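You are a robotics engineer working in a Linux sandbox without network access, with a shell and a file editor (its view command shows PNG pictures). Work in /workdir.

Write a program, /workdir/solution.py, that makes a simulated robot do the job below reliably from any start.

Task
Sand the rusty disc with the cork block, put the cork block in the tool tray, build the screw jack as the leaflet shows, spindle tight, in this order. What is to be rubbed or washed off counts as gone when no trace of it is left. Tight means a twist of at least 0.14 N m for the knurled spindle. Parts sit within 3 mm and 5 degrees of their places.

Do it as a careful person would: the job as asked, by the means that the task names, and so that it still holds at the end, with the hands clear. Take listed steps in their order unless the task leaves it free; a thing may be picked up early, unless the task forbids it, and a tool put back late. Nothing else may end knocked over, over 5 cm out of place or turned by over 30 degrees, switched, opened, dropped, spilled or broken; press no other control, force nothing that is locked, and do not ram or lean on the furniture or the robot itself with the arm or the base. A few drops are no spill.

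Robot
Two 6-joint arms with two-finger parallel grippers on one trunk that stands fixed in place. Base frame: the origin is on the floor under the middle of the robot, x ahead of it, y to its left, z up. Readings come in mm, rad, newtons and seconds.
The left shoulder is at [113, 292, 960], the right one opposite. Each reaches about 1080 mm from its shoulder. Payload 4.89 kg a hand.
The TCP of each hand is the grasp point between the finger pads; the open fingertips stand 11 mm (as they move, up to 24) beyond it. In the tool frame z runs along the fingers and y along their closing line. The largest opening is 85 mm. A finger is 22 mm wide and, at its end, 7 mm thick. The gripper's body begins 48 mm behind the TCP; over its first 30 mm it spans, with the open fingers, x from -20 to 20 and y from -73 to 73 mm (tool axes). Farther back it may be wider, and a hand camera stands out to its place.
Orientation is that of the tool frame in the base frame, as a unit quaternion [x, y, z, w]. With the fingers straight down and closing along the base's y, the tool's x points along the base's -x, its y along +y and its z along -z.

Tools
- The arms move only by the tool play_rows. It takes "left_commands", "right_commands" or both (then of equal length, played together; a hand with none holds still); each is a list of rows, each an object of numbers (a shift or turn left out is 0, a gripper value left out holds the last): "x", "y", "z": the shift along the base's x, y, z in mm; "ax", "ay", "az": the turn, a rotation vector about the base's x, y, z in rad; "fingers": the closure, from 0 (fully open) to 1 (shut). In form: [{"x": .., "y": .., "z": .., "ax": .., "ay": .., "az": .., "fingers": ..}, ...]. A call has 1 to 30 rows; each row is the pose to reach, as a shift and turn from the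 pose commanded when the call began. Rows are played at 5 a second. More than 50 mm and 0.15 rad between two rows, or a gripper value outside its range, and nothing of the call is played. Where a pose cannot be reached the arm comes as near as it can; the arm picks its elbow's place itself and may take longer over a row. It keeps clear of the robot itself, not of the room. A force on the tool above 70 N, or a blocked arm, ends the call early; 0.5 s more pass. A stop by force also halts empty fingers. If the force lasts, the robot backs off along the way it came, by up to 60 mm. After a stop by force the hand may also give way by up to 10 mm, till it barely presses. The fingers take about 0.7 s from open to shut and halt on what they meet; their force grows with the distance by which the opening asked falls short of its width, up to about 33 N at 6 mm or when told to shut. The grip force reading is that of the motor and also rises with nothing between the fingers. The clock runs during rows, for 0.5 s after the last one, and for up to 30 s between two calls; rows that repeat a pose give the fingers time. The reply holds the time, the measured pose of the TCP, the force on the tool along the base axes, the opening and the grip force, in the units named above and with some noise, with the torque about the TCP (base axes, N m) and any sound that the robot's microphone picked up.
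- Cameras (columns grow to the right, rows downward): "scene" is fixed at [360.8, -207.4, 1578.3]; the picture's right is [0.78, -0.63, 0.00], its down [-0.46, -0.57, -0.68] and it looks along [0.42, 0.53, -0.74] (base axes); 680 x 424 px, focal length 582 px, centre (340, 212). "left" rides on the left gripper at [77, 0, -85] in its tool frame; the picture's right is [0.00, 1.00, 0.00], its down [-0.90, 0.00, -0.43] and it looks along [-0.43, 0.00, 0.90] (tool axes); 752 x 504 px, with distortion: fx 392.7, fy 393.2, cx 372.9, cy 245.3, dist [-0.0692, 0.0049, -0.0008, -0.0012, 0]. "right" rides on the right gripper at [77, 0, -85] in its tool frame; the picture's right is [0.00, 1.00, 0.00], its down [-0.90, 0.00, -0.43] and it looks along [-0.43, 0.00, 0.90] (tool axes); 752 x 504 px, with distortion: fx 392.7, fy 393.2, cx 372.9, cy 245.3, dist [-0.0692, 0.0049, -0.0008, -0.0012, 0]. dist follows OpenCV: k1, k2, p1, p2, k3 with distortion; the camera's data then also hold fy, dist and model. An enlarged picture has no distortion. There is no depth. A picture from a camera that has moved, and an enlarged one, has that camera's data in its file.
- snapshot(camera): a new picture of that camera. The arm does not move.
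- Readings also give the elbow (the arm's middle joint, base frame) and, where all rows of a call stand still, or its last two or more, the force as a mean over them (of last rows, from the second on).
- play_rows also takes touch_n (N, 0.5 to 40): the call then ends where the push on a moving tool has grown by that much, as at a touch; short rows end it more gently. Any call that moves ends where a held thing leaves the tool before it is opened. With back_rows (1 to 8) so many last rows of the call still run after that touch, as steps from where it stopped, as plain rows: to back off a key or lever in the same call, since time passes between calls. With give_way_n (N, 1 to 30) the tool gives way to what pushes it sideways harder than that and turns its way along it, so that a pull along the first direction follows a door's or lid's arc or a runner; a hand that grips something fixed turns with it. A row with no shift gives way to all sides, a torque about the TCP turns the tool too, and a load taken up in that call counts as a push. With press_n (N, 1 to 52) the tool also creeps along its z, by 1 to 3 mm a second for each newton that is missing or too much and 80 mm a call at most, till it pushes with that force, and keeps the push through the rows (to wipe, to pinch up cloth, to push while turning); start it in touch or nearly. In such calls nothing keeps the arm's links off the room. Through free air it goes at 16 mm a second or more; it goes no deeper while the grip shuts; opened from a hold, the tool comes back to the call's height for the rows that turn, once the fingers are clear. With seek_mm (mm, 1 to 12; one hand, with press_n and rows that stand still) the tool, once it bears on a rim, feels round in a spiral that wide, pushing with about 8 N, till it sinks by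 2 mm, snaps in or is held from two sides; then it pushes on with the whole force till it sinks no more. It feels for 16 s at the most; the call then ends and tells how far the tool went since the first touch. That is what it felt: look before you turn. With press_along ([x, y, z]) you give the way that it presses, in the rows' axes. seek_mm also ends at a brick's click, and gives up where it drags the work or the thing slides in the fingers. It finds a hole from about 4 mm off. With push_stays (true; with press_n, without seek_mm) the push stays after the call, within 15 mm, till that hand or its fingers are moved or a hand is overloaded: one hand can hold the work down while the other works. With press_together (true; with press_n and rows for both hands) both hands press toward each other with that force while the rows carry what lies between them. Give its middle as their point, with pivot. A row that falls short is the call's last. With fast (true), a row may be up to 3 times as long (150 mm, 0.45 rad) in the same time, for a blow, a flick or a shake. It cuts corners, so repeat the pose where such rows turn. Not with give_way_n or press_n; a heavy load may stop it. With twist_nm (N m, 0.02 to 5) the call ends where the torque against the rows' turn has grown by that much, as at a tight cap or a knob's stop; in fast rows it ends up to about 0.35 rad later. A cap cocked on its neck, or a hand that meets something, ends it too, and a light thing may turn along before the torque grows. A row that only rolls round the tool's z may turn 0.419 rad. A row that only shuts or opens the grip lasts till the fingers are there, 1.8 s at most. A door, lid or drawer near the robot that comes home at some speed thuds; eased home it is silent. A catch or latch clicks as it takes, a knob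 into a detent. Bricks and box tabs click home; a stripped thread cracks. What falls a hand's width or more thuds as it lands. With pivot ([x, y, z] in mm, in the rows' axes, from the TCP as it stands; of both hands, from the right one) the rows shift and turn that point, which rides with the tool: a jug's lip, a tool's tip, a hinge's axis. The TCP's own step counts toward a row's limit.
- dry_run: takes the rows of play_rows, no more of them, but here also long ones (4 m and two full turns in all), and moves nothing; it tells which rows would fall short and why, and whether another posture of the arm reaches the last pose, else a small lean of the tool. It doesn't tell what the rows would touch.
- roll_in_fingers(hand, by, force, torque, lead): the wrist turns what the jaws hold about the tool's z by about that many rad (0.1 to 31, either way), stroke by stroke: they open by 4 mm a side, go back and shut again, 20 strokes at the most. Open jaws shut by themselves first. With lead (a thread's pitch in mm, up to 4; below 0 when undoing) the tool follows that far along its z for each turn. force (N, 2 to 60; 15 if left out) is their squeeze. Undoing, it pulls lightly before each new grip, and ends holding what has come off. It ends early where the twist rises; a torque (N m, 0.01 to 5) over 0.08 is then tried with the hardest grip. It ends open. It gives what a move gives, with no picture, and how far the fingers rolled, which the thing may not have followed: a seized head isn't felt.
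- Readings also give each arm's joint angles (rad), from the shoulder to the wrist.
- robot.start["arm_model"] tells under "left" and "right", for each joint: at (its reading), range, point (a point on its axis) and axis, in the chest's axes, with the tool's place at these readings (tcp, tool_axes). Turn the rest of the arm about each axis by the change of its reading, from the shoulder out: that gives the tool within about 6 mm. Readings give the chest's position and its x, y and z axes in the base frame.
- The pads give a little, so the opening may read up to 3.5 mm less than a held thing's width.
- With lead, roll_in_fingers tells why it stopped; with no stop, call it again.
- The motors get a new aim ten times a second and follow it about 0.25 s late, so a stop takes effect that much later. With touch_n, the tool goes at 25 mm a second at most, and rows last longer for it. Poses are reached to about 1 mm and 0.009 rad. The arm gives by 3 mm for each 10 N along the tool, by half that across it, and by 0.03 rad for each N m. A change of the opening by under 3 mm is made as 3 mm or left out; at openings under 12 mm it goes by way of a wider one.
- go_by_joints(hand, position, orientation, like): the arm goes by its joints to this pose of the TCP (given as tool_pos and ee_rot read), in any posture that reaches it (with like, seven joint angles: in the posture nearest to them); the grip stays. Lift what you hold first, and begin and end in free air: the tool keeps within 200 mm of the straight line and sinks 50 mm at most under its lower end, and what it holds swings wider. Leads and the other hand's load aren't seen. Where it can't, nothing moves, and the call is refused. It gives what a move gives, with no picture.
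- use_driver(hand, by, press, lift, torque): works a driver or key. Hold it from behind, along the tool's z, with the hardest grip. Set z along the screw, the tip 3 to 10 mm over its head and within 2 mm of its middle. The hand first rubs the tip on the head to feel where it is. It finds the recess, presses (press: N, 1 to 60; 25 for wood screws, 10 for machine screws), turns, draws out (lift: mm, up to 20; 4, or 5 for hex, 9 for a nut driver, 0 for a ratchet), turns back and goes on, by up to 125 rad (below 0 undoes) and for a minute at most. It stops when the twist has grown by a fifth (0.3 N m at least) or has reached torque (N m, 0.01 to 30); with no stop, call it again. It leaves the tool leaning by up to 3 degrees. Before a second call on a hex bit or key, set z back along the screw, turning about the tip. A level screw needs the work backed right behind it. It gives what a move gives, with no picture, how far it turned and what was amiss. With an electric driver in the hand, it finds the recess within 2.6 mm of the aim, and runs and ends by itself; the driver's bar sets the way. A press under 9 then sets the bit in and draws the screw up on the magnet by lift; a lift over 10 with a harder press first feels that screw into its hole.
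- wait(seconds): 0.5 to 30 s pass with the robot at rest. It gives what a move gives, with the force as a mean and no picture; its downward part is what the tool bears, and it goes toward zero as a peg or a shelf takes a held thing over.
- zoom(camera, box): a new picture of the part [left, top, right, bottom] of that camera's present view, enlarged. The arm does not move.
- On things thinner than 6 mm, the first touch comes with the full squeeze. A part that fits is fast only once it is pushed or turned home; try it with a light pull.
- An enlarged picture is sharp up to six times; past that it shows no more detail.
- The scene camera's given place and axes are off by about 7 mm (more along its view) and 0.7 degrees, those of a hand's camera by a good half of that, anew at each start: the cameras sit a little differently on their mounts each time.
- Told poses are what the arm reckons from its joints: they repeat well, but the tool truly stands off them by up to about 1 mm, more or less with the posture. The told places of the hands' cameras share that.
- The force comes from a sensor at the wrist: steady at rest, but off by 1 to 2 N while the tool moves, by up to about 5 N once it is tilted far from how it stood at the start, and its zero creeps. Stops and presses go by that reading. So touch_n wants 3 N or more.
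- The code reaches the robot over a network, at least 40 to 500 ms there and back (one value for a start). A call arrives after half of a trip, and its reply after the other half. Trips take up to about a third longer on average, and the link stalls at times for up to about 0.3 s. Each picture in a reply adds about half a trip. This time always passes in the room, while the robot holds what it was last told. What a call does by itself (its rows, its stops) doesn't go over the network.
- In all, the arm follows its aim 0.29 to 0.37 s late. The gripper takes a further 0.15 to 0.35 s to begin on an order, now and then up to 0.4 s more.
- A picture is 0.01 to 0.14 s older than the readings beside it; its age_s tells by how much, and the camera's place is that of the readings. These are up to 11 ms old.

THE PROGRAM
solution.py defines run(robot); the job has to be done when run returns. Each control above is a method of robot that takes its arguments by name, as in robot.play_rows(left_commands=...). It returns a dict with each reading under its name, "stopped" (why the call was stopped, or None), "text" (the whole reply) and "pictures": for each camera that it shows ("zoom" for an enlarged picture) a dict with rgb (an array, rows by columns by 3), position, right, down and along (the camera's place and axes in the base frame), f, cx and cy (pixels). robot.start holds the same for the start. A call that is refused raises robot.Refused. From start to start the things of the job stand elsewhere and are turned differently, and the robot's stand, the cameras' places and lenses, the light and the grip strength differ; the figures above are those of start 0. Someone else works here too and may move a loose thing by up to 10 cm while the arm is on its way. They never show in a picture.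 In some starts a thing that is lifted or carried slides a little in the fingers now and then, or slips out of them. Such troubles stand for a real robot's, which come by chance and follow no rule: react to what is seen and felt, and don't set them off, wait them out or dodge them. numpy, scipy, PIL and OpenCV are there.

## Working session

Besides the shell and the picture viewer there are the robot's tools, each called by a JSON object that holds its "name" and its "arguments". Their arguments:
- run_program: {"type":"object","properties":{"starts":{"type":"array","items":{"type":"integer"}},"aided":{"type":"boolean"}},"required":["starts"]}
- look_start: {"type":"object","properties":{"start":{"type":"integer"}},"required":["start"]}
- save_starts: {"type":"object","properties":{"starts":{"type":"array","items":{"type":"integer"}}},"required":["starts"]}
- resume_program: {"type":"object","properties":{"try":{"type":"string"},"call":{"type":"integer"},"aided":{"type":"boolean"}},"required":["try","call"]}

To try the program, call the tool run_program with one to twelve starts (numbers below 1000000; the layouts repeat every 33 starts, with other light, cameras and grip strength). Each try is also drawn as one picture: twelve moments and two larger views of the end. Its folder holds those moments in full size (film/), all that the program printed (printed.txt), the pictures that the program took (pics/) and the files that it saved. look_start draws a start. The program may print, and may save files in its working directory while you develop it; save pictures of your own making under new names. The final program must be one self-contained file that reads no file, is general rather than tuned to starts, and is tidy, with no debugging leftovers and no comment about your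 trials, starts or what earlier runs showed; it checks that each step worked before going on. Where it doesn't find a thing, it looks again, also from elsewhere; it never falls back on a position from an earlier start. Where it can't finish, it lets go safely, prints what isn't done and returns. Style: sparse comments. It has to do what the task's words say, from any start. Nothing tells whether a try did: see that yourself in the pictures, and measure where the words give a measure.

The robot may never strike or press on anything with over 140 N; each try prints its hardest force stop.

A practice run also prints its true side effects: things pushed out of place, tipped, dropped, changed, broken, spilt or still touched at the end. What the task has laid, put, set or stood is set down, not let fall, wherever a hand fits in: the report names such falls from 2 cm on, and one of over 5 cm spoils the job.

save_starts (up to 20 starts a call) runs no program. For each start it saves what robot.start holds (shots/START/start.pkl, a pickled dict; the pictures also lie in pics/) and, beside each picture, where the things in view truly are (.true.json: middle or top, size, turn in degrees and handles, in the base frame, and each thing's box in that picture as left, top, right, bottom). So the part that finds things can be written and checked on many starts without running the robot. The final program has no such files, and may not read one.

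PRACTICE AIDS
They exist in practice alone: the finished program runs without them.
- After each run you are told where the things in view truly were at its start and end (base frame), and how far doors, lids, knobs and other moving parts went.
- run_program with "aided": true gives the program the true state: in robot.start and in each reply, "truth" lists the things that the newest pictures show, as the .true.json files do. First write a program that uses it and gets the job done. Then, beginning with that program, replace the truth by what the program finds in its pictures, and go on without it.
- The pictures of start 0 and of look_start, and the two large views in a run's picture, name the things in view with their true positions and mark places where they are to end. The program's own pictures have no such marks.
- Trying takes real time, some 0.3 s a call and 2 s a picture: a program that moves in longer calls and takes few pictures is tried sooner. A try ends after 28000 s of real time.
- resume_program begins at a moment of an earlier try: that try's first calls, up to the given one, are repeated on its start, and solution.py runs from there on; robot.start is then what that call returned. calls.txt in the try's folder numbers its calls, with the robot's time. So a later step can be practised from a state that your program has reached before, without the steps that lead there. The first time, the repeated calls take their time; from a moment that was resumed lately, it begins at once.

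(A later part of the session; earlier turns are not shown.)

{"name": "run_program", "arguments": {"starts": [16,21,22,24,25,26,28,29,30,13]}}

```text
start 16: the program ran to its end; ended at 681 s after 272 calls; force stops 0; side effects: none; picture: runs/017_start16/film.png
truly, at the start (base frame, mm): cork block middle [681.0, 217.0, 756.0], turned -16.0 degrees; rusty disc middle [805.0, 175.0, 763.0], turned 0.0 degrees; tool tray top [677.0, 95.0, 744.0], turned 179.0 degrees; thrust ring middle [747.0, 479.0, 773.0], turned -90.0 degrees; jack saddle middle [694.0, 339.0, 754.0], turned -92.0 degrees; knurled spindle middle [643.0, 473.0, 760.0], turned 41.0 degrees; vice screw bar middle [430.0, 585.0, 846.0], turned to 0.0 degrees (shut 0.0, open 200.0); vice jaw middle [430.0, 660.0, 870.0], slid to 0.0 (shut 0.0, open 80.0); tool tray middle [677.0, 95.0, 747.0], turned 179.0 degrees; top tool cabinet drawer middle [769.0, -400.0, 872.0], slid to 0.0 (shut 0.0, open 375.0)
truly, at the end (base frame, mm): cork block middle [677.0, 95.0, 760.0], turned -91.0 degrees; rusty disc middle [820.0, 310.0, 871.0], turned 23.0 degrees; tool tray top [677.0, 95.0, 744.0], turned 179.0 degrees; thrust ring middle [820.0, 310.0, 838.0], turned -101.0 degrees; jack saddle middle [820.0, 310.0, 857.0], turned -124.0 degrees; knurled spindle middle [820.0, 310.0, 826.0], turned -15.0 degrees; jack leaflet middle [970.0, 229.0, 873.0], turned -95.0 degrees; tool tray middle [677.0, 95.0, 747.0], turned 179.0 degrees; top tool cabinet drawer middle [769.0, -400.0, 872.0], slid to 0.0 (shut 0.0, open 375.0)
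truly, parts that move: vice screw bar turns from 0 (shut) to 200 (open) degrees: 0 at the start, 0 to 0 on the way, 0 at the end; vice jaw slides from 0 (shut) to 80 (open) mm: 0 at the start, 0 to 0 on the way, 0 at the end; top tool cabinet drawer slides from 0 (shut) to 375 (open) mm: 0 at the start, 0 to 0 on the way, 0 at the end; bottom left small parts cabinet drawer slides from 0 (shut) to 125 (open) mm: 0 at the start, 0 to 0 on the way, 0 at the end; middle left small parts cabinet drawer slides from 0 (shut) to 125 (open) mm: 0 at the start, 0 to 0 on the way, 0 at the end
Trying again: the spindle slipped out of the fingers
Trying again: the disc cannot be brought there as it is held
Trying again: the disc did not go into its place
Trying again: the disc cannot be brought there as it is held
The job is done.

start 21: the program ran to its end; ended at 626 s after 252 calls; force stops 0; side effects: none; picture: runs/017_start21/film.png
truly, at the start (base frame, mm): cork block middle [768.0, 143.0, 756.0], turned 64.0 degrees; rusty disc middle [855.0, 125.0, 763.0], turned 0.0 degrees; tool tray top [775.0, 18.0, 744.0], turned -83.0 degrees; thrust ring middle [825.0, 417.0, 773.0], turned -88.0 degrees; jack saddle middle [752.0, 318.0, 754.0], turned -36.0 degrees; knurled spindle middle [814.0, 514.0, 760.0], turned -10.0 degrees; vice screw bar middle [480.0, 535.0, 846.0], turned to 0.0 degrees (shut 0.0, open 200.0); vice jaw middle [480.0, 610.0, 870.0], slid to 0.0 (shut 0.0, open 80.0)
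truly, at the end (base frame, mm): cork block middle [774.0, 18.0, 760.0], turned 8.0 degrees; rusty disc middle [870.0, 260.0, 871.0], turned 15.0 degrees; tool tray top [775.0, 18.0, 744.0], turned -83.0 degrees; thrust ring middle [870.0, 260.0, 838.0], turned -98.0 degrees; jack saddle middle [870.0, 260.0, 857.0], turned -19.0 degrees; knurled spindle middle [870.0, 260.0, 826.0], turned -119.0 degrees; jack leaflet middle [1030.0, 229.0, 873.0], turned -87.0 degrees; tool tray middle [775.0, 18.0, 747.0], turned -83.0 degrees; vice screw bar middle [480.0, 535.0, 846.0], turned to 0.0 degrees (shut 0.0, open 200.0)
truly, parts that move: vice screw bar turns from 0 (shut) to 200 (open) degrees: 0 at the start, 0 to 0 on the way, 0 at the end; vice jaw slides from 0 (shut) to 80 (open) mm: 0 at the start, 0 to 0 on the way, 0 at the end
Trying again: the spindle slipped out of the fingers
Trying again: the spindle did not go into its place
The job is done.

start 22: the program did not end by itself; ended at 47 s after 25 calls; force stops 0; side effects: none; picture: runs/017_start22/film.png
truly, at the start (base frame, mm): cork block middle [679.0, 273.0, 756.0], turned 33.0 degrees; rusty disc middle [805.0, 275.0, 763.0], turned 0.0 degrees; tool tray top [703.0, 152.0, 744.0], turned -82.0 degrees; thrust ring middle [754.0, 587.0, 773.0], turned -75.0 degrees; jack saddle middle [665.0, 653.0, 754.0], turned -30.0 degrees; knurled spindle middle [666.0, 415.0, 760.0], turned -128.0 degrees; vice screw bar middle [430.0, 685.0, 846.0], turned to 0.0 degrees (shut 0.0, open 200.0); vice jaw middle [430.0, 760.0, 870.0], slid to 0.0 (shut 0.0, open 80.0); tool tray middle [703.0, 152.0, 747.0], turned -82.0 degrees
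truly, at the end (base frame, mm): cork block middle [679.0, 273.0, 756.0], turned 33.0 degrees; rusty disc middle [805.0, 275.0, 763.0], turned 0.0 degrees; tool tray top [703.0, 152.0, 744.0], turned -82.0 degrees; thrust ring middle [754.0, 587.0, 773.0], turned -75.0 degrees; jack saddle middle [665.0, 653.0, 754.0], turned -30.0 degrees; knurled spindle middle [666.0, 415.0, 760.0], turned -128.0 degrees; jack leaflet middle [974.0, 373.0, 873.0], turned -96.0 degrees; tool tray middle [703.0, 152.0, 747.0], turned -82.0 degrees; top tool cabinet drawer middle [769.0, -300.0, 872.0], slid to 0.0 (shut 0.0, open 375.0)
truly, parts that move: vice screw bar turns from 0 (shut) to 200 (open) degrees: 0 at the start, 0 to 0 on the way, 0 at the end; vice jaw slides from 0 (shut) to 80 (open) mm: 0 at the start, 0 to 0 on the way, 0 at the end; top tool cabinet drawer slides from 0 (shut) to 375 (open) mm: 0 at the start, 0 to 0 on the way, 0 at the end; bottom left small parts cabinet drawer slides from 0 (shut) to 125 (open) mm: 0 at the start, 0 to 0 on the way, 0 at the end

start 24: the program ran to its end; ended at 487 s after 197 calls; force stops 0; side effects: none; picture: runs/017_start24/film.png
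truly, at the start (base frame, mm): cork block middle [761.0, 130.0, 756.0], turned -46.0 degrees; rusty disc middle [855.0, 125.0, 763.0], turned 0.0 degrees; tool tray top [825.0, 9.0, 744.0], turned -96.0 degrees; thrust ring middle [807.0, 428.0, 773.0], turned -111.0 degrees; jack saddle middle [779.0, 304.0, 754.0], turned 35.0 degrees; knurled spindle middle [791.0, 513.0, 760.0], turned 144.0 degrees; vice screw bar middle [480.0, 535.0, 846.0], turned to 0.0 degrees (shut 0.0, open 200.0); vice jaw middle [480.0, 610.0, 870.0], slid to 0.0 (shut 0.0, open 80.0)
truly, at the end (base frame, mm): cork block middle [827.0, 6.0, 760.0], turned 174.0 degrees; rusty disc middle [871.0, 261.0, 871.0], turned -7.0 degrees; tool tray top [825.0, 9.0, 744.0], turned -96.0 degrees; thrust ring middle [870.0, 260.0, 838.0], turned -109.0 degrees; jack saddle middle [870.0, 260.0, 857.0], turned 5.0 degrees; knurled spindle middle [870.0, 260.0, 826.0], turned -145.0 degrees; jack leaflet middle [1024.0, 226.0, 873.0], turned -92.0 degrees; tool tray middle [825.0, 9.0, 747.0], turned -96.0 degrees; vice screw bar middle [480.0, 535.0, 846.0], turned to 0.0 degrees (shut 0.0, open 200.0)
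truly, parts that move: vice screw bar turns from 0 (shut) to 200 (open) degrees: 0 at the start, 0 to 0 on the way, 0 at the end; vice jaw slides from 0 (shut) to 80 (open) mm: 0 at the start, 0 to 0 on the way, 0 at the end
The job is done.

start 25: the program ran to its end; ended at 815 s after 296 calls; force stops 0; side effects: none; picture: runs/017_start25/film.png
truly, at the start (base frame, mm): cork block middle [756.0, 173.0, 756.0], turned 137.0 degrees; rusty disc middle [855.0, 125.0, 763.0], turned 0.0 degrees; tool tray top [783.0, 9.0, 744.0], turned -103.0 degrees; thrust ring middle [775.0, 430.0, 773.0], turned -90.0 degrees; jack saddle middle [750.0, 313.0, 754.0], turned -23.0 degrees; knurled spindle middle [807.0, 500.0, 760.0], turned -130.0 degrees; vice screw bar middle [480.0, 535.0, 846.0], turned to 0.0 degrees (shut 0.0, open 200.0); vice jaw middle [480.0, 610.0, 870.0], slid to 0.0 (shut 0.0, open 80.0); tool tray middle [783.0, 9.0, 747.0], turned -103.0 degrees
truly, at the end (base frame, mm): cork block middle [784.0, 9.0, 760.0], turned -12.0 degrees; rusty disc middle [737.0, 255.0, 743.0], turned 89.0 degrees; tool tray top [784.0, 9.0, 744.0], turned -103.0 degrees; thrust ring middle [870.0, 260.0, 838.0], turned -135.0 degrees; jack saddle middle [870.0, 260.0, 857.0], turned -7.0 degrees; knurled spindle middle [870.0, 260.0, 826.0], turned -148.0 degrees; jack leaflet middle [1024.0, 289.0, 873.0], turned -85.0 degrees; tool tray middle [784.0, 9.0, 747.0], turned -103.0 degrees
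truly, parts that move: vice screw bar turns from 0 (shut) to 200 (open) degrees: 0 at the start, 0 to 0 on the way, 0 at the end; vice jaw slides from 0 (shut) to 80 (open) mm: 0 at the start, 0 to 0 on the way, 0 at the end
Trying again: the disc slipped out of the fingers
Trying again: the disc cannot be brought there as it is held
Trying again: the disc does not sit in its place
Trying again: the disc did not go into its place
Trying again: the disc did not go into its place
Trying again: the disc did not go into its place
Not done: lay the disc in the saddle; check the result

start 26: the program ran to its end; ended at 563 s after 222 calls; force stops 0; side effects: none; picture: runs/017_start26/film.png
truly, at the start (base frame, mm): cork block middle [683.0, 236.0, 756.0], turned 95.0 degrees; rusty disc middle [805.0, 125.0, 763.0], turned 0.0 degrees; tool tray top [727.0, 24.0, 744.0], turned -99.0 degrees; thrust ring middle [751.0, 428.0, 773.0], turned -87.0 degrees; jack saddle middle [698.0, 339.0, 754.0], turned -4.0 degrees; knurled spindle middle [734.0, 494.0, 760.0], turned 39.0 degrees; vice screw bar middle [430.0, 535.0, 846.0], turned to 0.0 degrees (shut 0.0, open 200.0); vice jaw middle [430.0, 610.0, 870.0], slid to 0.0 (shut 0.0, open 80.0); tool tray middle [727.0, 24.0, 747.0], turned -99.0 degrees; top tool cabinet drawer middle [769.0, -450.0, 872.0], slid to 0.0 (shut 0.0, open 375.0)
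truly, at the end (base frame, mm): cork block middle [726.0, 24.0, 760.0], turned -8.0 degrees; rusty disc middle [820.0, 260.0, 871.0], turned 32.0 degrees; tool tray top [727.0, 24.0, 744.0], turned -99.0 degrees; thrust ring middle [820.0, 260.0, 838.0], turned -88.0 degrees; jack saddle middle [820.0, 260.0, 857.0], turned 12.0 degrees; knurled spindle middle [820.0, 260.0, 826.0], turned -165.0 degrees; jack leaflet middle [984.0, 287.0, 873.0], turned -93.0 degrees; tool tray middle [727.0, 24.0, 747.0], turned -99.0 degrees; top tool cabinet drawer middle [769.0, -450.0, 872.0], slid to 0.0 (shut 0.0, open 375.0)
truly, parts that move: vice screw bar turns from 0 (shut) to 200 (open) degrees: 0 at the start, 0 to 0 on the way, 0 at the end; vice jaw slides from 0 (shut) to 80 (open) mm: 0 at the start, 0 to 0 on the way, 0 at the end; top tool cabinet drawer slides from 0 (shut) to 375 (open) mm: 0 at the start, 0 to 0 on the way, 0 at the end
Trying again: the disc cannot be brought there as it is held
The job is done.

start 28: the program ran to its end; ended at 688 s after 241 calls; force stops 0; side effects: none; picture: runs/017_start28/film.png
truly, at the start (base frame, mm): cork block middle [684.0, 178.0, 756.0], turned -174.0 degrees; rusty disc middle [805.0, 175.0, 763.0], turned 0.0 degrees; tool tray top [760.0, 54.0, 744.0], turned -86.0 degrees; thrust ring middle [769.0, 478.0, 773.0], turned -95.0 degrees; jack saddle middle [715.0, 604.0, 754.0], turned 67.0 degrees; knurled spindle middle [697.0, 350.0, 760.0], turned -96.0 degrees; vice screw bar middle [430.0, 585.0, 846.0], turned to 0.0 degrees (shut 0.0, open 200.0); vice jaw middle [430.0, 660.0, 870.0], slid to 0.0 (shut 0.0, open 80.0); tool tray middle [760.0, 54.0, 747.0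], turned -86.0 degrees
truly, at the end (base frame, mm): cork block middle [759.0, 54.0, 760.0], turned -175.0 degrees; rusty disc middle [684.0, 305.0, 743.0], turned 1.0 degrees; tool tray top [760.0, 54.0, 744.0], turned -86.0 degrees; thrust ring middle [820.0, 310.0, 838.0], turned -97.0 degrees; jack saddle middle [820.0, 310.0, 857.0], turned 13.0 degrees; knurled spindle middle [820.0, 310.0, 826.0], turned -147.0 degrees; jack leaflet middle [975.0, 264.0, 873.0], turned -94.0 degrees; tool tray middle [760.0, 54.0, 747.0], turned -86.0 degrees; top tool cabinet drawer middle [769.0, -400.0, 872.0], slid to 0.0 (shut 0.0, open 375.0)
truly, parts that move: vice screw bar turns from 0 (shut) to 200 (open) degrees: 0 at the start, 0 to 0 on the way, 0 at the end; vice jaw slides from 0 (shut) to 80 (open) mm: 0 at the start, 0 to 0 on the way, 0 at the end; top tool cabinet drawer slides from 0 (shut) to 375 (open) mm: 0 at the start, 0 to 0 on the way, 0 at the end
Trying again: the disc did not go into its place
Trying again: the disc did not go into its place
Trying again: the disc did not go into its place
Trying again: the disc did not go into its place
Trying again: the disc did not go into its place
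Trying again: the disc did not go into its place
Not done: lay the disc in the saddle; check the result

start 29: the program ran to its end; ended at 487 s after 200 calls; force stops 0; side effects: none; picture: runs/017_start29/film.png
truly, at the start (base frame, mm): cork block middle [668.0, 393.0, 756.0], turned 170.0 degrees; rusty disc middle [805.0, 175.0, 763.0], turned 0.0 degrees; tool tray top [790.0, 72.0, 744.0], turned -83.0 degrees; thrust ring middle [751.0, 472.0, 773.0], turned -103.0 degrees; jack saddle middle [751.0, 277.0, 754.0], turned 68.0 degrees; knurled spindle middle [673.0, 173.0, 760.0], turned -117.0 degrees; vice screw bar middle [430.0, 585.0, 846.0], turned to 0.0 degrees (shut 0.0, open 200.0); vice jaw middle [430.0, 660.0, 870.0], slid to 0.0 (shut 0.0, open 80.0); tool tray middle [790.0, 72.0, 747.0], turned -83.0 degrees
truly, at the end (base frame, mm): cork block middle [791.0, 72.0, 760.0], turned 7.0 degrees; rusty disc middle [820.0, 310.0, 871.0], turned 15.0 degrees; tool tray top [790.0, 72.0, 744.0], turned -83.0 degrees; thrust ring middle [820.0, 310.0, 838.0], turned -133.0 degrees; jack saddle middle [820.0, 310.0, 857.0], turned 84.0 degrees; knurled spindle middle [820.0, 310.0, 826.0], turned -133.0 degrees; jack leaflet middle [987.0, 287.0, 873.0], turned -87.0 degrees; tool tray middle [790.0, 72.0, 747.0], turned -83.0 degrees; top tool cabinet drawer middle [769.0, -400.0, 872.0], slid to 0.0 (shut 0.0, open 375.0)
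truly, parts that move: vice screw bar turns from 0 (shut) to 200 (open) degrees: 0 at the start, 0 to 0 on the way, 0 at the end; vice jaw slides from 0 (shut) to 80 (open) mm: 0 at the start, 0 to 0 on the way, 0 at the end; top tool cabinet drawer slides from 0 (shut) to 375 (open) mm: 0 at the start, 0 to 0 on the way, 0 at the end; middle left small parts cabinet drawer slides from 0 (shut) to 125 (open) mm: 0 at the start, 0 to 0 on the way, 0 at the end; bottom left small parts cabinet drawer slides from 0 (shut) to 125 (open) mm: 0 at the start, 0 to 0 on the way, 0 at the end
The job is done.

start 30: the program ran to its end; ended at 148 s after 84 calls; force stops 0; side effects: jack block is still touched; picture: runs/017_start30/film.png
truly, at the start (base frame, mm): cork block middle [736.0, 303.0, 756.0], turned -97.0 degrees; rusty disc middle [805.0, 175.0, 763.0], turned 0.0 degrees; tool tray top [807.0, 80.0, 744.0], turned -93.0 degrees; thrust ring middle [753.0, 467.0, 773.0], turned -91.0 degrees; jack saddle middle [656.0, 297.0, 754.0], turned -83.0 degrees; knurled spindle middle [745.0, 570.0, 760.0], turned 49.0 degrees; vice screw bar middle [430.0, 585.0, 846.0], turned to 0.0 degrees (shut 0.0, open 200.0); vice jaw middle [430.0, 660.0, 870.0], slid to 0.0 (shut 0.0, open 80.0); tool tray middle [807.0, 80.0, 747.0], turned -93.0 degrees; top tool cabinet drawer middle [769.0, -400.0, 872.0], slid to 0.0 (shut 0.0, open 375.0)
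truly, at the end (base frame, mm): cork block middle [685.0, 183.0, 814.0], turned -90.0 degrees; rusty disc middle [805.0, 174.0, 764.0], turned 0.0 degrees; tool tray top [807.0, 80.0, 744.0], turned -93.0 degrees; thrust ring middle [753.0, 467.0, 773.0], turned -91.0 degrees; jack saddle middle [656.0, 297.0, 754.0], turned -83.0 degrees; knurled spindle middle [745.0, 570.0, 760.0], turned 49.0 degrees; tool tray middle [807.0, 80.0, 747.0], turned -93.0 degrees; jack leaflet middle [991.0, 278.0, 873.0], turned -88.0 degrees; top tool cabinet drawer middle [769.0, -400.0, 872.0], slid to 0.0 (shut 0.0, open 375.0)
truly, parts that move: vice screw bar turns from 0 (shut) to 200 (open) degrees: 0 at the start, 0 to 0 on the way, 0 at the end; vice jaw slides from 0 (shut) to 80 (open) mm: 0 at the start, 0 to 0 on the way, 0 at the end; top tool cabinet drawer slides from 0 (shut) to 375 (open) mm: 0 at the start, 0 to 0 on the way, 0 at the end; bottom left small parts cabinet drawer slides from 0 (shut) to 125 (open) mm: 0 at the start, 0 to 0 on the way, 0 at the end; middle left small parts cabinet drawer slides from 0 (shut) to 125 (open) mm: 0 at the start, 0 to 0 on the way, 0 at the end
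Trying again: a move was stopped: stopped in row 6 (left hand): the force on the tool changed by as much as was asked; the commanded pose now lies on the 
Trying again: a move was stopped: stopped in row 6 (left hand): the force on the tool changed by as much as was asked; the commanded pose now lies on the 
Trying again: a move was stopped: stopped in row 6 (left hand): the force on the tool changed by as much as was asked; the commanded pose now lies on the 
Trying again: a move was stopped: stopped in row 6 (left hand): the force on the tool changed by as much as was asked; the commanded pose now lies on the 
Trying again: a move was stopped: stopped in row 6 (left hand): the force on the tool changed by as much as was asked; the commanded pose now lies on the 
Trying again: a move was stopped: stopped in row 6 (left hand): the force on the tool changed by as much as was asked; the commanded pose now lies on the 
Trying again: a move was stopped: stopped in row 6 (left hand): the force on the tool changed by as much as was asked; the commanded pose now lies on the 
Trying again: a move was stopped: stopped in row 6 (left hand): the force on the tool changed by as much as was asked; the commanded pose now lies on the 
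Trying again: a move was stopped: stopped in row 6 (left hand): the force on the tool changed by as much as was asked; the commanded pose now lies on the 
Trying again: a move was stopped: stopped in row 6 (left hand): the force on the tool changed by as much as was asked; the commanded pose now lies on the 
Trying again: a move was stopped: stopped in row 6 (left hand): the force on the tool changed by as much as was asked; the commanded pose now lies on the 
Trying again: a move was stopped: stopped in row 6 (left hand): the force on the tool changed by as much as was asked; the commanded pose now lies on the 
Not done: sand the disc; put the block in the tray; screw the spindle in tight; put the ring on the spindle; put the saddle on the spindle; lay the disc in the saddle; check the result

start 13: the program ran to its end; ended at 570 s after 225 calls; force stops 0; side effects: none; picture: runs/017_start13/film.png
truly, at the start (base frame, mm): cork block middle [754.0, 228.0, 756.0], turned 104.0 degrees; rusty disc middle [854.0, 124.0, 764.0], turned 0.0 degrees; tool tray top [949.0, 6.0, 744.0], turned -92.0 degrees; thrust ring middle [794.0, 421.0, 773.0], turned -95.0 degrees; jack saddle middle [866.0, 594.0, 754.0], turned 6.0 degrees; knurled spindle middle [726.0, 340.0, 760.0], turned -42.0 degrees; vice screw bar middle [480.0, 535.0, 846.0], turned to 0.0 degrees (shut 0.0, open 200.0); vice jaw middle [480.0, 610.0, 870.0], slid to 0.0 (shut 0.0, open 80.0)
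truly, at the end (base frame, mm): cork block middle [943.0, 7.0, 760.0], turned -2.0 degrees; rusty disc middle [870.0, 260.0, 871.0], turned 15.0 degrees; tool tray top [949.0, 6.0, 744.0], turned -92.0 degrees; thrust ring middle [870.0, 260.0, 838.0], turned -125.0 degrees; jack saddle middle [870.0, 260.0, 857.0], turned -9.0 degrees; knurled spindle middle [870.0, 260.0, 826.0], turned 122.0 degrees; jack leaflet middle [1022.0, 314.0, 873.0], turned -87.0 degrees; vice screw bar middle [480.0, 535.0, 846.0], turned to 0.0 degrees (shut 0.0, open 200.0)
truly, parts that move: vice screw bar turns from 0 (shut) to 200 (open) degrees: 0 at the start, 0 to 0 on the way, 0 at the end; vice jaw slides from 0 (shut) to 80 (open) mm: 0 at the start, 0 to 0 on the way, 0 at the end
The job is done.
```

```bash
cd /workdir/runs && cat 017_start22/log.txt; tail -5 017_start22/trace.txt | cut -c1-250; cat 017_start22/printed.txt; ls 017_start22; tail -3 017_start22/calls.txt; echo; cat 017_start30/log.txt | cut -c1-220 | head -50
```

```text
[25] body 0.82 [819.58 410.33 739.19] [ 0.47  1.31  0.36  0.16 -3.52  1.08]
[22] play_rows {'left_commands': 14} cpu 8 43.9 [805.3, 388.7, 896.8] [-0.1, 0.1, 0.0] [0.0, -0.02, 0.0] 85.2 
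[23] snapshot {'camera': 'left'} cpu 8 
[24] play_rows {'left_commands': 10} cpu 8 46.7 [786.9, 372.1, 896.7] [-0.3, 0.1, -0.2] [-0.02, -0.04, 0.0] 85.2 
[25] snapshot {'camera': 'left'} cpu 8 
[25] body 0.82 [819.58 410.33 739.19] [ 0.47  1.31  0.36  0.16 -3.52  1.08]
calls.txt
film
film.png
log.txt
pics
printed.txt
s
solution.py
trace.txt
23 44.0 s snapshot
24 46.7 s play_rows
25 46.8 s snapshot

[25] body 0.84 [819.89 310.19 739.3 ] [-2.2  -0.11  6.5  -0.3  -3.62 -2.7 ]
[25] holder 0.84 [804.73 175.64 739.11] [-2.2  -0.11  6.5  -0.3  -3.62 -2.7 ]
[25] leaflet 0.67038393 [ 75. -36.   0.]
[25] find rack 0.76 [764.8  480.68 739.51] [ 0. -0.  1.]
[25] find tray 0.99 [806.79  81.09 739.29] [0. 0. 1.]
[25] find block 0.97 [735.35 304.33 754.9 ] [0.01 0.01 1.  ]
[25] find saddle 0.96 [655.7  298.04 752.98] [-0.01 -0.    1.  ]
[25] find ring 0.92 [752.6  467.91 773.09] [0.   0.01 1.  ]
[25] find spindle 0.56 [746.23 572.77 758.71] [-1.    0.   -0.03]
[25] found body [819.9 310.2 739.3] holder [804.7 175.6 739.1] disc [804.8 175.7 762.6] rack [764.8 480.7 739.6] tray [806.8  81.  739.3] block [735.4 304.2 754.8] saddle [655.8 298.1 753. ] ring [752.6 467.9 773.1] spin
[25] done find the things
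[27] update block 0.95 [ 0.65 -0.31 -0.06]
[27] update saddle 0.92 [ 0.26 -0.26  0.07]
[27] update disc 0.87 [-0.09 -0.36 -0.01]
[27] pick block cost 1.60 gap 64 z [-0.  0. -1.] at [736.07 303.92 754.7 ] [ 0. -0.  1.]
[36] inhand block 0.77 [ 1.36 -0.01  1.91] [  0.01 -28.61  -0.11]
[38] inhand block 0.75 [ 0.01  0.   -0.08] [ 0.01 -0.   -0.01]
[38] lower block shift [ 0.01 -0.03 -0.07] z [ 0.12 -0.46 -0.88]
[39] PRINT Trying again: a move was stopped: stopped in row 6 (left hand): the force on the tool changed by as much as was asked; the commanded pose now lies on the 
[42] inhand block 0.76 [-0.12  0.03  0.65] [ 0.06 -0.01  0.06]
[42] lower block shift [0.02 0.22 0.63] z [ 0.12 -0.46 -0.88]
[43] PRINT Trying again: a move was stopped: stopped in row 6 (left hand): the force on the tool changed by as much as was asked; the commanded pose now lies on the 
[46] inhand block 0.79 [ 0.28  0.02 -0.36] [ 0.   -0.04  0.08]
[46] lower block shift [ 0.02  0.1  -0.44] z [ 0.12 -0.46 -0.88]
[47] PRINT Trying again: a move was stopped: stopped in row 6 (left hand): the force on the tool changed by as much as was asked; the commanded pose now lies on the 
[50] inhand block 0.65 [0.21 0.01 0.67] [ 0.06  3.33 -0.08]
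[50] lower block shift [ 0.27 -1.   -0.21] z [ 0.12 -0.46 -0.88]
[51] PRINT Trying again: a move was stopped: stopped in row 6 (left hand): the force on the tool changed by as much as was asked; the commanded pose now lies on the 
[54] inhand block 0.84 [-0.76  0.01 -0.51] [-0.07 -3.41  0.16]
[54] lower block shift [-0.13  0.66  0.63] z [ 0.11 -0.41 -0.9 ]
[55] PRINT Trying again: a move was stopped: stopped in row 6 (left hand): the force on the tool changed by as much as was asked; the commanded pose now lies on the 
[58] inhand block 0.80 [-0.09 -0.03  0.12] [-0.04 -0.03 -0.1 ]
[58] lower block shift [-0.08 -0.02  0.16] z [ 0.12 -0.46 -0.88]
[59] PRINT Trying again: a move was stopped: stopped in row 6 (left hand): the force on the tool changed by as much as was asked; the commanded pose now lies on the 
[62] inhand block 0.84 [ 0.22  0.01 -0.24] [0.02 0.07 0.03]
[62] lower block shift [ 0.03  0.04 -0.33] z [-0.   -0.48 -0.88]
[63] PRINT Trying again: a move was stopped: stopped in row 6 (left hand): the force on the tool changed by as much as was asked; the commanded pose now lies on the 
[66] inhand block 0.87 [-0.16  0.03 -0.4 ] [ 0.04 -0.    0.08]
[66] lower block shift [ 0.08 -0.34 -0.27] z [-0.   -0.48 -0.88]
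[67] PRINT Trying again: a move was stopped: stopped in row 6 (left hand): the force on the tool changed by as much as was asked; the commanded pose now lies on the 
[70] inhand block 0.88 [-0.03 -0.01 -0.08] [ 0.01 -0.16 -0.06]
[70] lower block shift [-0.02  0.01 -0.02] z [-0.   -0.48 -0.88]
[71] PRINT Trying again: a move was stopped: stopped in row 6 (left hand): the force on the tool changed by as much as was asked; the commanded pose now lies on the 
[74] inhand block 0.86 [-0.12 -0.01 -0.08] [ 0.06 -0.05 -0.15]
[74] lower block shift [-0.05 -0.12  0.  ] z [-0.   -0.48 -0.88]
[75] PRINT Trying again: a move was stopped: stopped in row 6 (left hand): the force on the tool changed by as much as was asked; the commanded pose now lies on the 
[78] inhand block 0.92 [0.23 0.01 0.2 ] [-0.04  0.04  0.12]
[78] lower block shift [0.05 0.28 0.06] z [-0.   -0.48 -0.88]
[79] PRINT Trying again: a move was stopped: stopped in row 6 (left hand): the force on the tool changed by as much as was asked; the commanded pose now lies on the 
[82] inhand block 0.88 [ 0.06 -0.03 -0.03] [-0.08  0.01  0.01]
```

```bash
cd /workdir/runs && for s in 28 25; do echo == $s; sed -n '/done put the saddle/,$p' 017_start$s/log.txt | cut -c1-200 | grep -v "update \(tray\|block\)" | head -48; done
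```

```text
== 28
[161] done put the saddle on the spindle
[161] seated? disc [ -15.62 -135.01 -105.36] 0.00
[163] update disc 0.89 [ 1.52  0.87 -0.01]
[163] pick disc cost 0.00 gap 66 z [-0.  0. -1.] at [805.86 175.92 763.08] [ 0. -0.  1.]
[172] inhand disc 0.72 [-0.17 -0.12  0.34] [-0.01 -0.71 -0.  ]
[174] inhand disc 0.75 [-0.35 -0.06  0.79] [-0.06 -0.51 -0.  ]
[174] update saddle 0.78 [-0.12  0.9   0.11]
[174] lower disc shift [-0.15  0.73  0.91] z [ 0.   -0.01 -1.  ]
[179] touch [0.63 0.28 3.38] [-0.6 -0.9  0.5]
[180] seek [ 1.93 -1.32  3.78] [-1.3  0.1  0.3]
[180] PRINT Trying again: the disc did not go into its place
[183] inhand disc 0.71 [ 0.08  0.07 -0.42] [-0.16 -0.24 -0.  ]
[183] update saddle 0.84 [0.13 0.14 0.07]
[183] lower disc shift [ 0.1   0.29 -0.35] z [ 0.01 -0.02 -1.  ]
[188] touch [-0.17 -0.11  3.93] [-0.3 -0.2  0.9]
[189] seek [0.23 1.49 4.23] [ 1.1 -1.5  5.9]
[189] PRINT Trying again: the disc did not go into its place
[192] inhand disc 0.72 [-0.12 -0.06  0.57] [-0.07 -1.84 -0.  ]
[192] update saddle 0.82 [-0.54  0.14  0.12]
[192] lower disc shift [-0.77  0.68  0.68] z [ 0.01 -0.02 -1.  ]
[197] touch [ 0.   -0.59  3.45] [-0.8 -0.2  0.9]
[198] seek [ 3.9  -1.19  3.35] [-2.7  2.1  6.1]
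[198] PRINT Trying again: the disc did not go into its place
[201] inhand disc 0.76 [-0.13 -0.04  0.53] [-0.1  -0.55 -0.01]
[201] update saddle 0.82 [ 0.77 -0.22  0.06]
[201] lower disc shift [ 0.66 -0.14  0.58] z [ 0.02 -0.05 -1.  ]
[206] touch [-0.16  0.35  3.17] [-0.6  0.2  0.3]
[207] seek [ 0.54 -2.55  3.17] [2.8 1.6 6.9]
[207] PRINT Trying again: the disc did not go into its place
[210] inhand disc 0.76 [-0.22  0.   -0.16] [-0.12 -1.07 -0.01]
[210] update saddle 0.81 [-0.42 -0.25  0.07]
[210] lower disc shift [-0.51 -0.1  -0.09] z [ 0.02 -0.06 -1.  ]
[215] touch [-0.05  0.25  3.15] [-0.7 -0.2  0.7]
[216] seek [-2.95 -0.85  3.25] [ 0.1 -3.6  7.7]
[216] PRINT Trying again: the disc did not go into its place
[219] inhand disc 0.68 [ 0.61  0.06 -0.96] [-0.13 -1.47 -0.01]
[219] update saddle 0.81 [-0.39  0.32  0.14]
[219] lower disc shift [-0.63  1.33 -0.92] z [ 0.03 -0.08 -1.  ]
[224] touch [ 0.08 -0.08  4.67] [-0.3 -0.1  0.4]
[225] seek [-2.22 -2.08  3.87] [-2.3 -0.3  5.6]
[225] PRINT Trying again: the disc did not go into its place
[228] inhand disc 0.77 [-0.17  0.01 -0.07] [-0.07 -0.81 -0.01]
[228] lower disc shift [-0.01  0.11 -0.08] z [ 0.01 -0.11 -0.99]
[233] touch [-0.32  0.45 -0.06] [-0.3 -0.4  0.8]
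[239] examine disc 0.89 [683.92 305.7  742.52] [-0.52 -0.26 -0.45] [-0.    0.02  1.  ]
[241] PRINT Not done: lay the disc in the saddle; check the result
[241] cpu 41.13
== 25
[160] done put the saddle on the spindle
[160] seated? disc [ -15.24 -134.94 -106.89] 0.00
[162] update disc 0.95 [-0.7   0.51  0.05]
[162] pick disc cost 0.00 gap 66 z [-0.  0. -1.] at [854.15 125.63 762.92] [ 0. -0.  1.]
[170] PRINT Trying again: the disc slipped out of the fingers
[172] find disc 0.57 [877.05 462.07 742.62] [ 0.   -0.05  1.  ]
[176] examine disc 0.33 [896.64 442.61 743.87] [ 19.59 -19.45   1.25] [0.05 0.08 1.  ]
[182] find disc 0.43 [880.61 435.15 767.63] [-0.04 -0.09  1.  ]
[186] examine disc 0.41 [881.27 436.6  764.09] [ 0.66  1.46 -3.53] [-0.02 -0.12  0.99]
[188] find disc 0.13 [781.81 -66.26 743.31] [-0.07 -0.    1.  ]
[190] find disc 0.95 [853.14 125.27 764.1 ] [ 0.01 -0.01  1.  ]
[194] examine disc 0.95 [854.5  124.88 762.19] [ 1.36 -0.39 -1.91] [ 0.01 -0.01  1.  ]
[194] seated? disc [ -15.62 -135.16 -107.5 ] 0.00
[196] update disc 0.93 [0.01 0.06 0.07]
[196] pick disc cost 0.00 gap 66 z [ 0. -0. -1.] at [854.47 124.96 762.34] [-0.  0.  1.]
[205] inhand disc 0.79 [-0.51 -0.02 -1.41] [ 0.22 -0.82  0.  ]
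[207] inhand disc 0.79 [ 0.39 -0.01  0.57] [0.08 0.52 0.  ]
[207] lower disc shift [ 0.09 -0.2   0.57] z [-0.    0.01 -1.  ]
[212] touch [ 0.3  -0.27 -0.72] [ 0.5 -0.3  1.2]
[218] examine disc 0.94 [735.84 154.84 741.83] [ 0.3  -0.07 -0.94] [0.01 0.01 1.  ]
[218] PRINT Trying again: the disc cannot be brought there as it is held
[218] seated? disc [-134.25 -105.23 -127.89] 0.00
[220] update disc 0.94 [-0.37 -0.21 -0.01]
[220] pick disc cost 2.20 gap 66 z [-0.37 -0.37 -0.85] at [735.46 154.62 741.86] [ 0. -0.  1.]
[229] inhand disc 0.86 [0.13 0.07 0.63] [-0.05 -0.19 -0.03]
[231] inhand disc 0.84 [ 0.07 -0.03 -0.28] [ 0.01 -2.51  0.01]
[231] lower disc shift [ 0.2   0.86 -0.53] z [-0.14 -0.51 -0.85]
[236] touch [-0.4   0.31  2.67] [ 2.2  2.7 -1. ]
[237] seek [-7.7   0.91  2.57] [1.4 0.8 6.2]
[243] examine disc 0.95 [862.83 261.5  872.47] [0.29 0.57 0.14] [-0.02  0.03  1.  ]
[243] seated? disc [-7.24  1.38  2.44] 0.00
[243] PRINT Trying again: the disc does not sit in its place
[243] seated? disc [-7.24  1.38  2.44] 0.00
[245] update disc 0.95 [0.22 0.04 0.03]
[245] pick disc cost 0.80 gap 66 z [-0.17  0.1  -0.98] at [863.07 261.48 872.23] [0. 0. 1.]
[254] inhand disc 0.76 [ 0.38 -0.08  0.01] [0.17 1.25 0.03]
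[256] inhand disc 0.70 [ 0.26 -0.01 -0.54] [0.26 0.63 0.04]
[256] update saddle 0.83 [-0.38  0.06 -0.02]
[256] lower disc shift [-0.49  0.03 -0.61] z [-0.15  0.09 -0.98]
[261] touch [0.37 0.38 2.64] [-0.1  0.6  1.3]
[262] seek [-6.63  3.98  3.14] [ 0.6 -3.9  7.3]
[262] PRINT Trying again: the disc did not go into its place
[265] inhand disc 0.71 [ 0.47 -0.01 -0.42] [0.22 1.9  0.03]
[265] update saddle 0.84 [0.11 0.07 0.  ]
[265] lower disc shift [-0.18  0.15 -0.51] z [-0.14  0.09 -0.99]
[270] touch [-0.05  0.13  2.64] [0.3 0.6 0.8]
[271] seek [-6.35  4.43  3.74] [-2.5 -5.1  9. ]
[271] PRINT Trying again: the disc did not go into its place
```

```bash
cd /workdir && cat dev/S.py dev/v.py; python3 dev/v.py 017_start30 0.7 2 27 36 36r 38; sed -n '/^\[28\]/,/^\[40\]/p' runs/017_start30/trace.txt | cut -c1-230
```

```text
import glob,sys,os,json,time,pickle
sys.path.insert(0,'/workdir/dev')
for _f in sorted(glob.glob('/workdir/dev/src/*.py')): exec(compile(open(_f).read(),_f,'exec'))
import util
LOG=lambda *a: None
from util import load,truth,save,start
np.set_printoptions(precision=2,suppress=True,linewidth=170)
DS={int(d.split('start')[1]):d for d in glob.glob('/workdir/runs/01[123]_start*')}
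DS=dict(sorted(DS.items()))
NAMES={'block':'cork block','disc':'rusty disc','ring':'thrust ring','saddle':'jack saddle','spindle':'knurled spindle','tray':'tool tray'}
def pics(s): return [load(f) for f in sorted(glob.glob(DS[s]+'/pics/*.png')) if '/000_' not in f]
def mounts():
    f='/workdir/dev/mounts.pkl'
    return pickle.load(open(f,'rb')) if os.path.exists(f) else {}
def views(s):
    m=mounts().get(s,np.zeros(6)); return [View(p,85,m) for p in pics(s)]
def draw(view,things,others=(),z=1,box=None,mask=False):
    im=cv2.resize(view.rgb,None,fx=z,fy=z,interpolation=cv2.INTER_CUBIC)
    if mask: im=(im*(0.5+0.5*cv2.resize(view.free,None,fx=z,fy=z))[...,None]+60*(1-cv2.resize(view.free,None,fx=z,fy=z))[...,None]*[0,1,0]).astype(np.uint8)
    for t in things:
        P=t.place(t.shape.outline(t.local(view.eye))[:,:3]); P=P[view.sees(P,[t,*others])]
        if len(P):
          for u in (view.project(P)+0.5)*z-0.5: cv2.circle(im,(int(round(u[0])),int(round(u[1]))),1,(0,255,0),-1)
    return im
def crop(view,thing,things=None,others=(),size=400,half=None):
    half=half or thing.shape.extent*0.95
    r=half*view.focal[0]/((thing.position-view.eye)@view.frame[:,2]); c=view.project(thing.position+(UP*25 if thing.name=='body' else 0)); z=size/2/r
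    M=np.array([[z,0,size/2-c[0]*z],[0,z,size/2-c[1]*z]])
    im=cv2.warpAffine(view.rgb,M,(size,size),flags=cv2.INTER_CUBIC)
    im=np.clip(im*(150/max(np.percentile(im,90),60)),0,255).astype(np.uint8) if np.percentile(im,90)<150 else im
    for t in (things if things is not None else [thing]):
        P=t.place(t.shape.outline(t.local(view.eye))[:,:3]); P=P[view.sees(P,[t,*others])]
        if len(P):
          for u in view.project(P)*z+M[:,2]: cv2.circle(im,(int(round(u[0])),int(round(u[1]))),1,(0,255,0),-1)
    return im
def shot(run,n):
    d=glob.glob(f'/workdir/runs/{run}*/s')[0] if '/' not in run else run
    p,st=pickle.load(open(f'{d}/{n:03d}.pkl','rb')); p['rgb']=cv2.imread(f'{d}/{n:03d}.png')[...,::-1].copy()
    st['things']={k:Thing(*v) for k,v in st['things'].items()}
    st['room']=[Thing(*v,sh) for v,sh in zip(st['room'],(ROOM,LEAFLET))]
    st['held']=st['load'] and Thing(st['load'][0],st['pos']+st['axes']@st['load'][1],st['axes']@st['load'][2])
    return View(p,st['gap'],st['mount']),st
def shots(run): return sorted(int(os.path.basename(f)[:3]) for f in glob.glob(glob.glob(f'/workdir/runs/{run}*/s')[0]+'/*.pkl'))
# v.py RUN scale cols n n n ... : pictures with the state's outlines (n:m = picture n with state m)
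from S import *
run=sys.argv[1]+'/' if False else sys.argv[1]; d=[x for x in glob.glob(f'/workdir/runs/{run}') ][0]+'/s'; z=float(sys.argv[2]); ims=[]
for a in sys.argv[4:]:
    n,m=(a.split(':')*2)[:2]; v,st=shot(d,int(n.rstrip('r'))); st2=shot(d,int(m.rstrip('r')))[1]; v=View(v.picture,v.gap,st2['mount'])
    th=list(st2['things'].values())+([st['held']] if st['held'] else [])
    im=draw(v,[] if a.endswith('r') else th,th,z); cv2.putText(im,a,(5,18),0,.6,(255,255,0),2); ims.append(im)
save('dev/m.png',ims,int(sys.argv[3]))
[28] play_rows {'left_commands': 1} cpu 35 53.5 [732.8, 279.6, 816.1] [-0.1, -0.4, 0.1] [0.06, -0.02, -0.01] 64.3 
[29] play_rows {'left_commands': 8, 'touch_n': 6} cpu 35 56.2 [733.5, 280.3, 778.5] [-0.3, 0.0, 0.1] [0.01, -0.05, -0.01] 64.3 
[30] play_rows {'left_commands': 4, 'touch_n': 6} cpu 35 58.1 [733.6, 280.4, 771.0] [-1.1, -0.2, 0.1] [0.04, -0.16, -0.01] 64.3 
[31] play_rows {'left_commands': 2} cpu 35 59.5 [732.8, 279.8, 771.0] [-0.7, 0.4, 0.2] [-0.04, -0.12, -0.01] 64.3 
[32] play_rows {'left_commands': 2} cpu 35 61.0 [733.6, 280.3, 771.4] [-0.8, 0.5, 0.3] [-0.06, -0.13, -0.01] 64.3 
[33] play_rows {'left_commands': 2} cpu 35 62.5 [732.8, 279.7, 769.9] [-0.7, 0.6, 0.1] [-0.06, -0.11, 0.0] 64.3 
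[34] play_rows {'left_commands': 4} cpu 35 64.9 [732.8, 279.7, 770.1] [-0.7, 0.5, -0.1] [-0.05, -0.12, -0.01] 48.0 
[35] play_rows {'left_commands': 6} cpu 35 67.2 [733.3, 280.2, 811.3] [0.3, 0.5, -0.7] [-0.08, 0.03, -0.03] 48.0 
[36] snapshot {'camera': 'left'} cpu 35 
[36] inhand block 0.77 [ 1.36 -0.01  1.91] [  0.01 -28.61  -0.11]
[37] play_rows {'left_commands': 6} cpu 36 71.1 [807.9, 163.8, 836.2] [-2.5, -0.2, 0.1] [-0.03, -0.29, 0.18] 48.0 
[38] snapshot {'camera': 'left'} cpu 36 
[38] inhand block 0.75 [ 0.01  0.   -0.08] [ 0.01 -0.   -0.01]
[38] lower block shift [ 0.01 -0.03 -0.07] z [ 0.12 -0.46 -0.88]
[39] play_rows {'left_commands': 6, 'touch_n': 6} cpu 36 74.0 [807.6, 164.1, 820.1] [-1.8, 0.3, 0.1] [-0.08, -0.21, 0.12] 48.0 ["stopped in row 6 (left hand): the force on the tool changed by as much as was asked; the commanded po
[39] PRINT Trying again: a move was stopped: stopped in row 6 (left hand): the force on the tool changed by as much as was asked; the commanded pose now lies on the 
[40] play_rows {'left_commands': 5} cpu 36 76.0 [807.9, 164.1, 866.2] [-2.2, -0.5, -0.2] [-0.01, -0.25, 0.16] 48.0 
```

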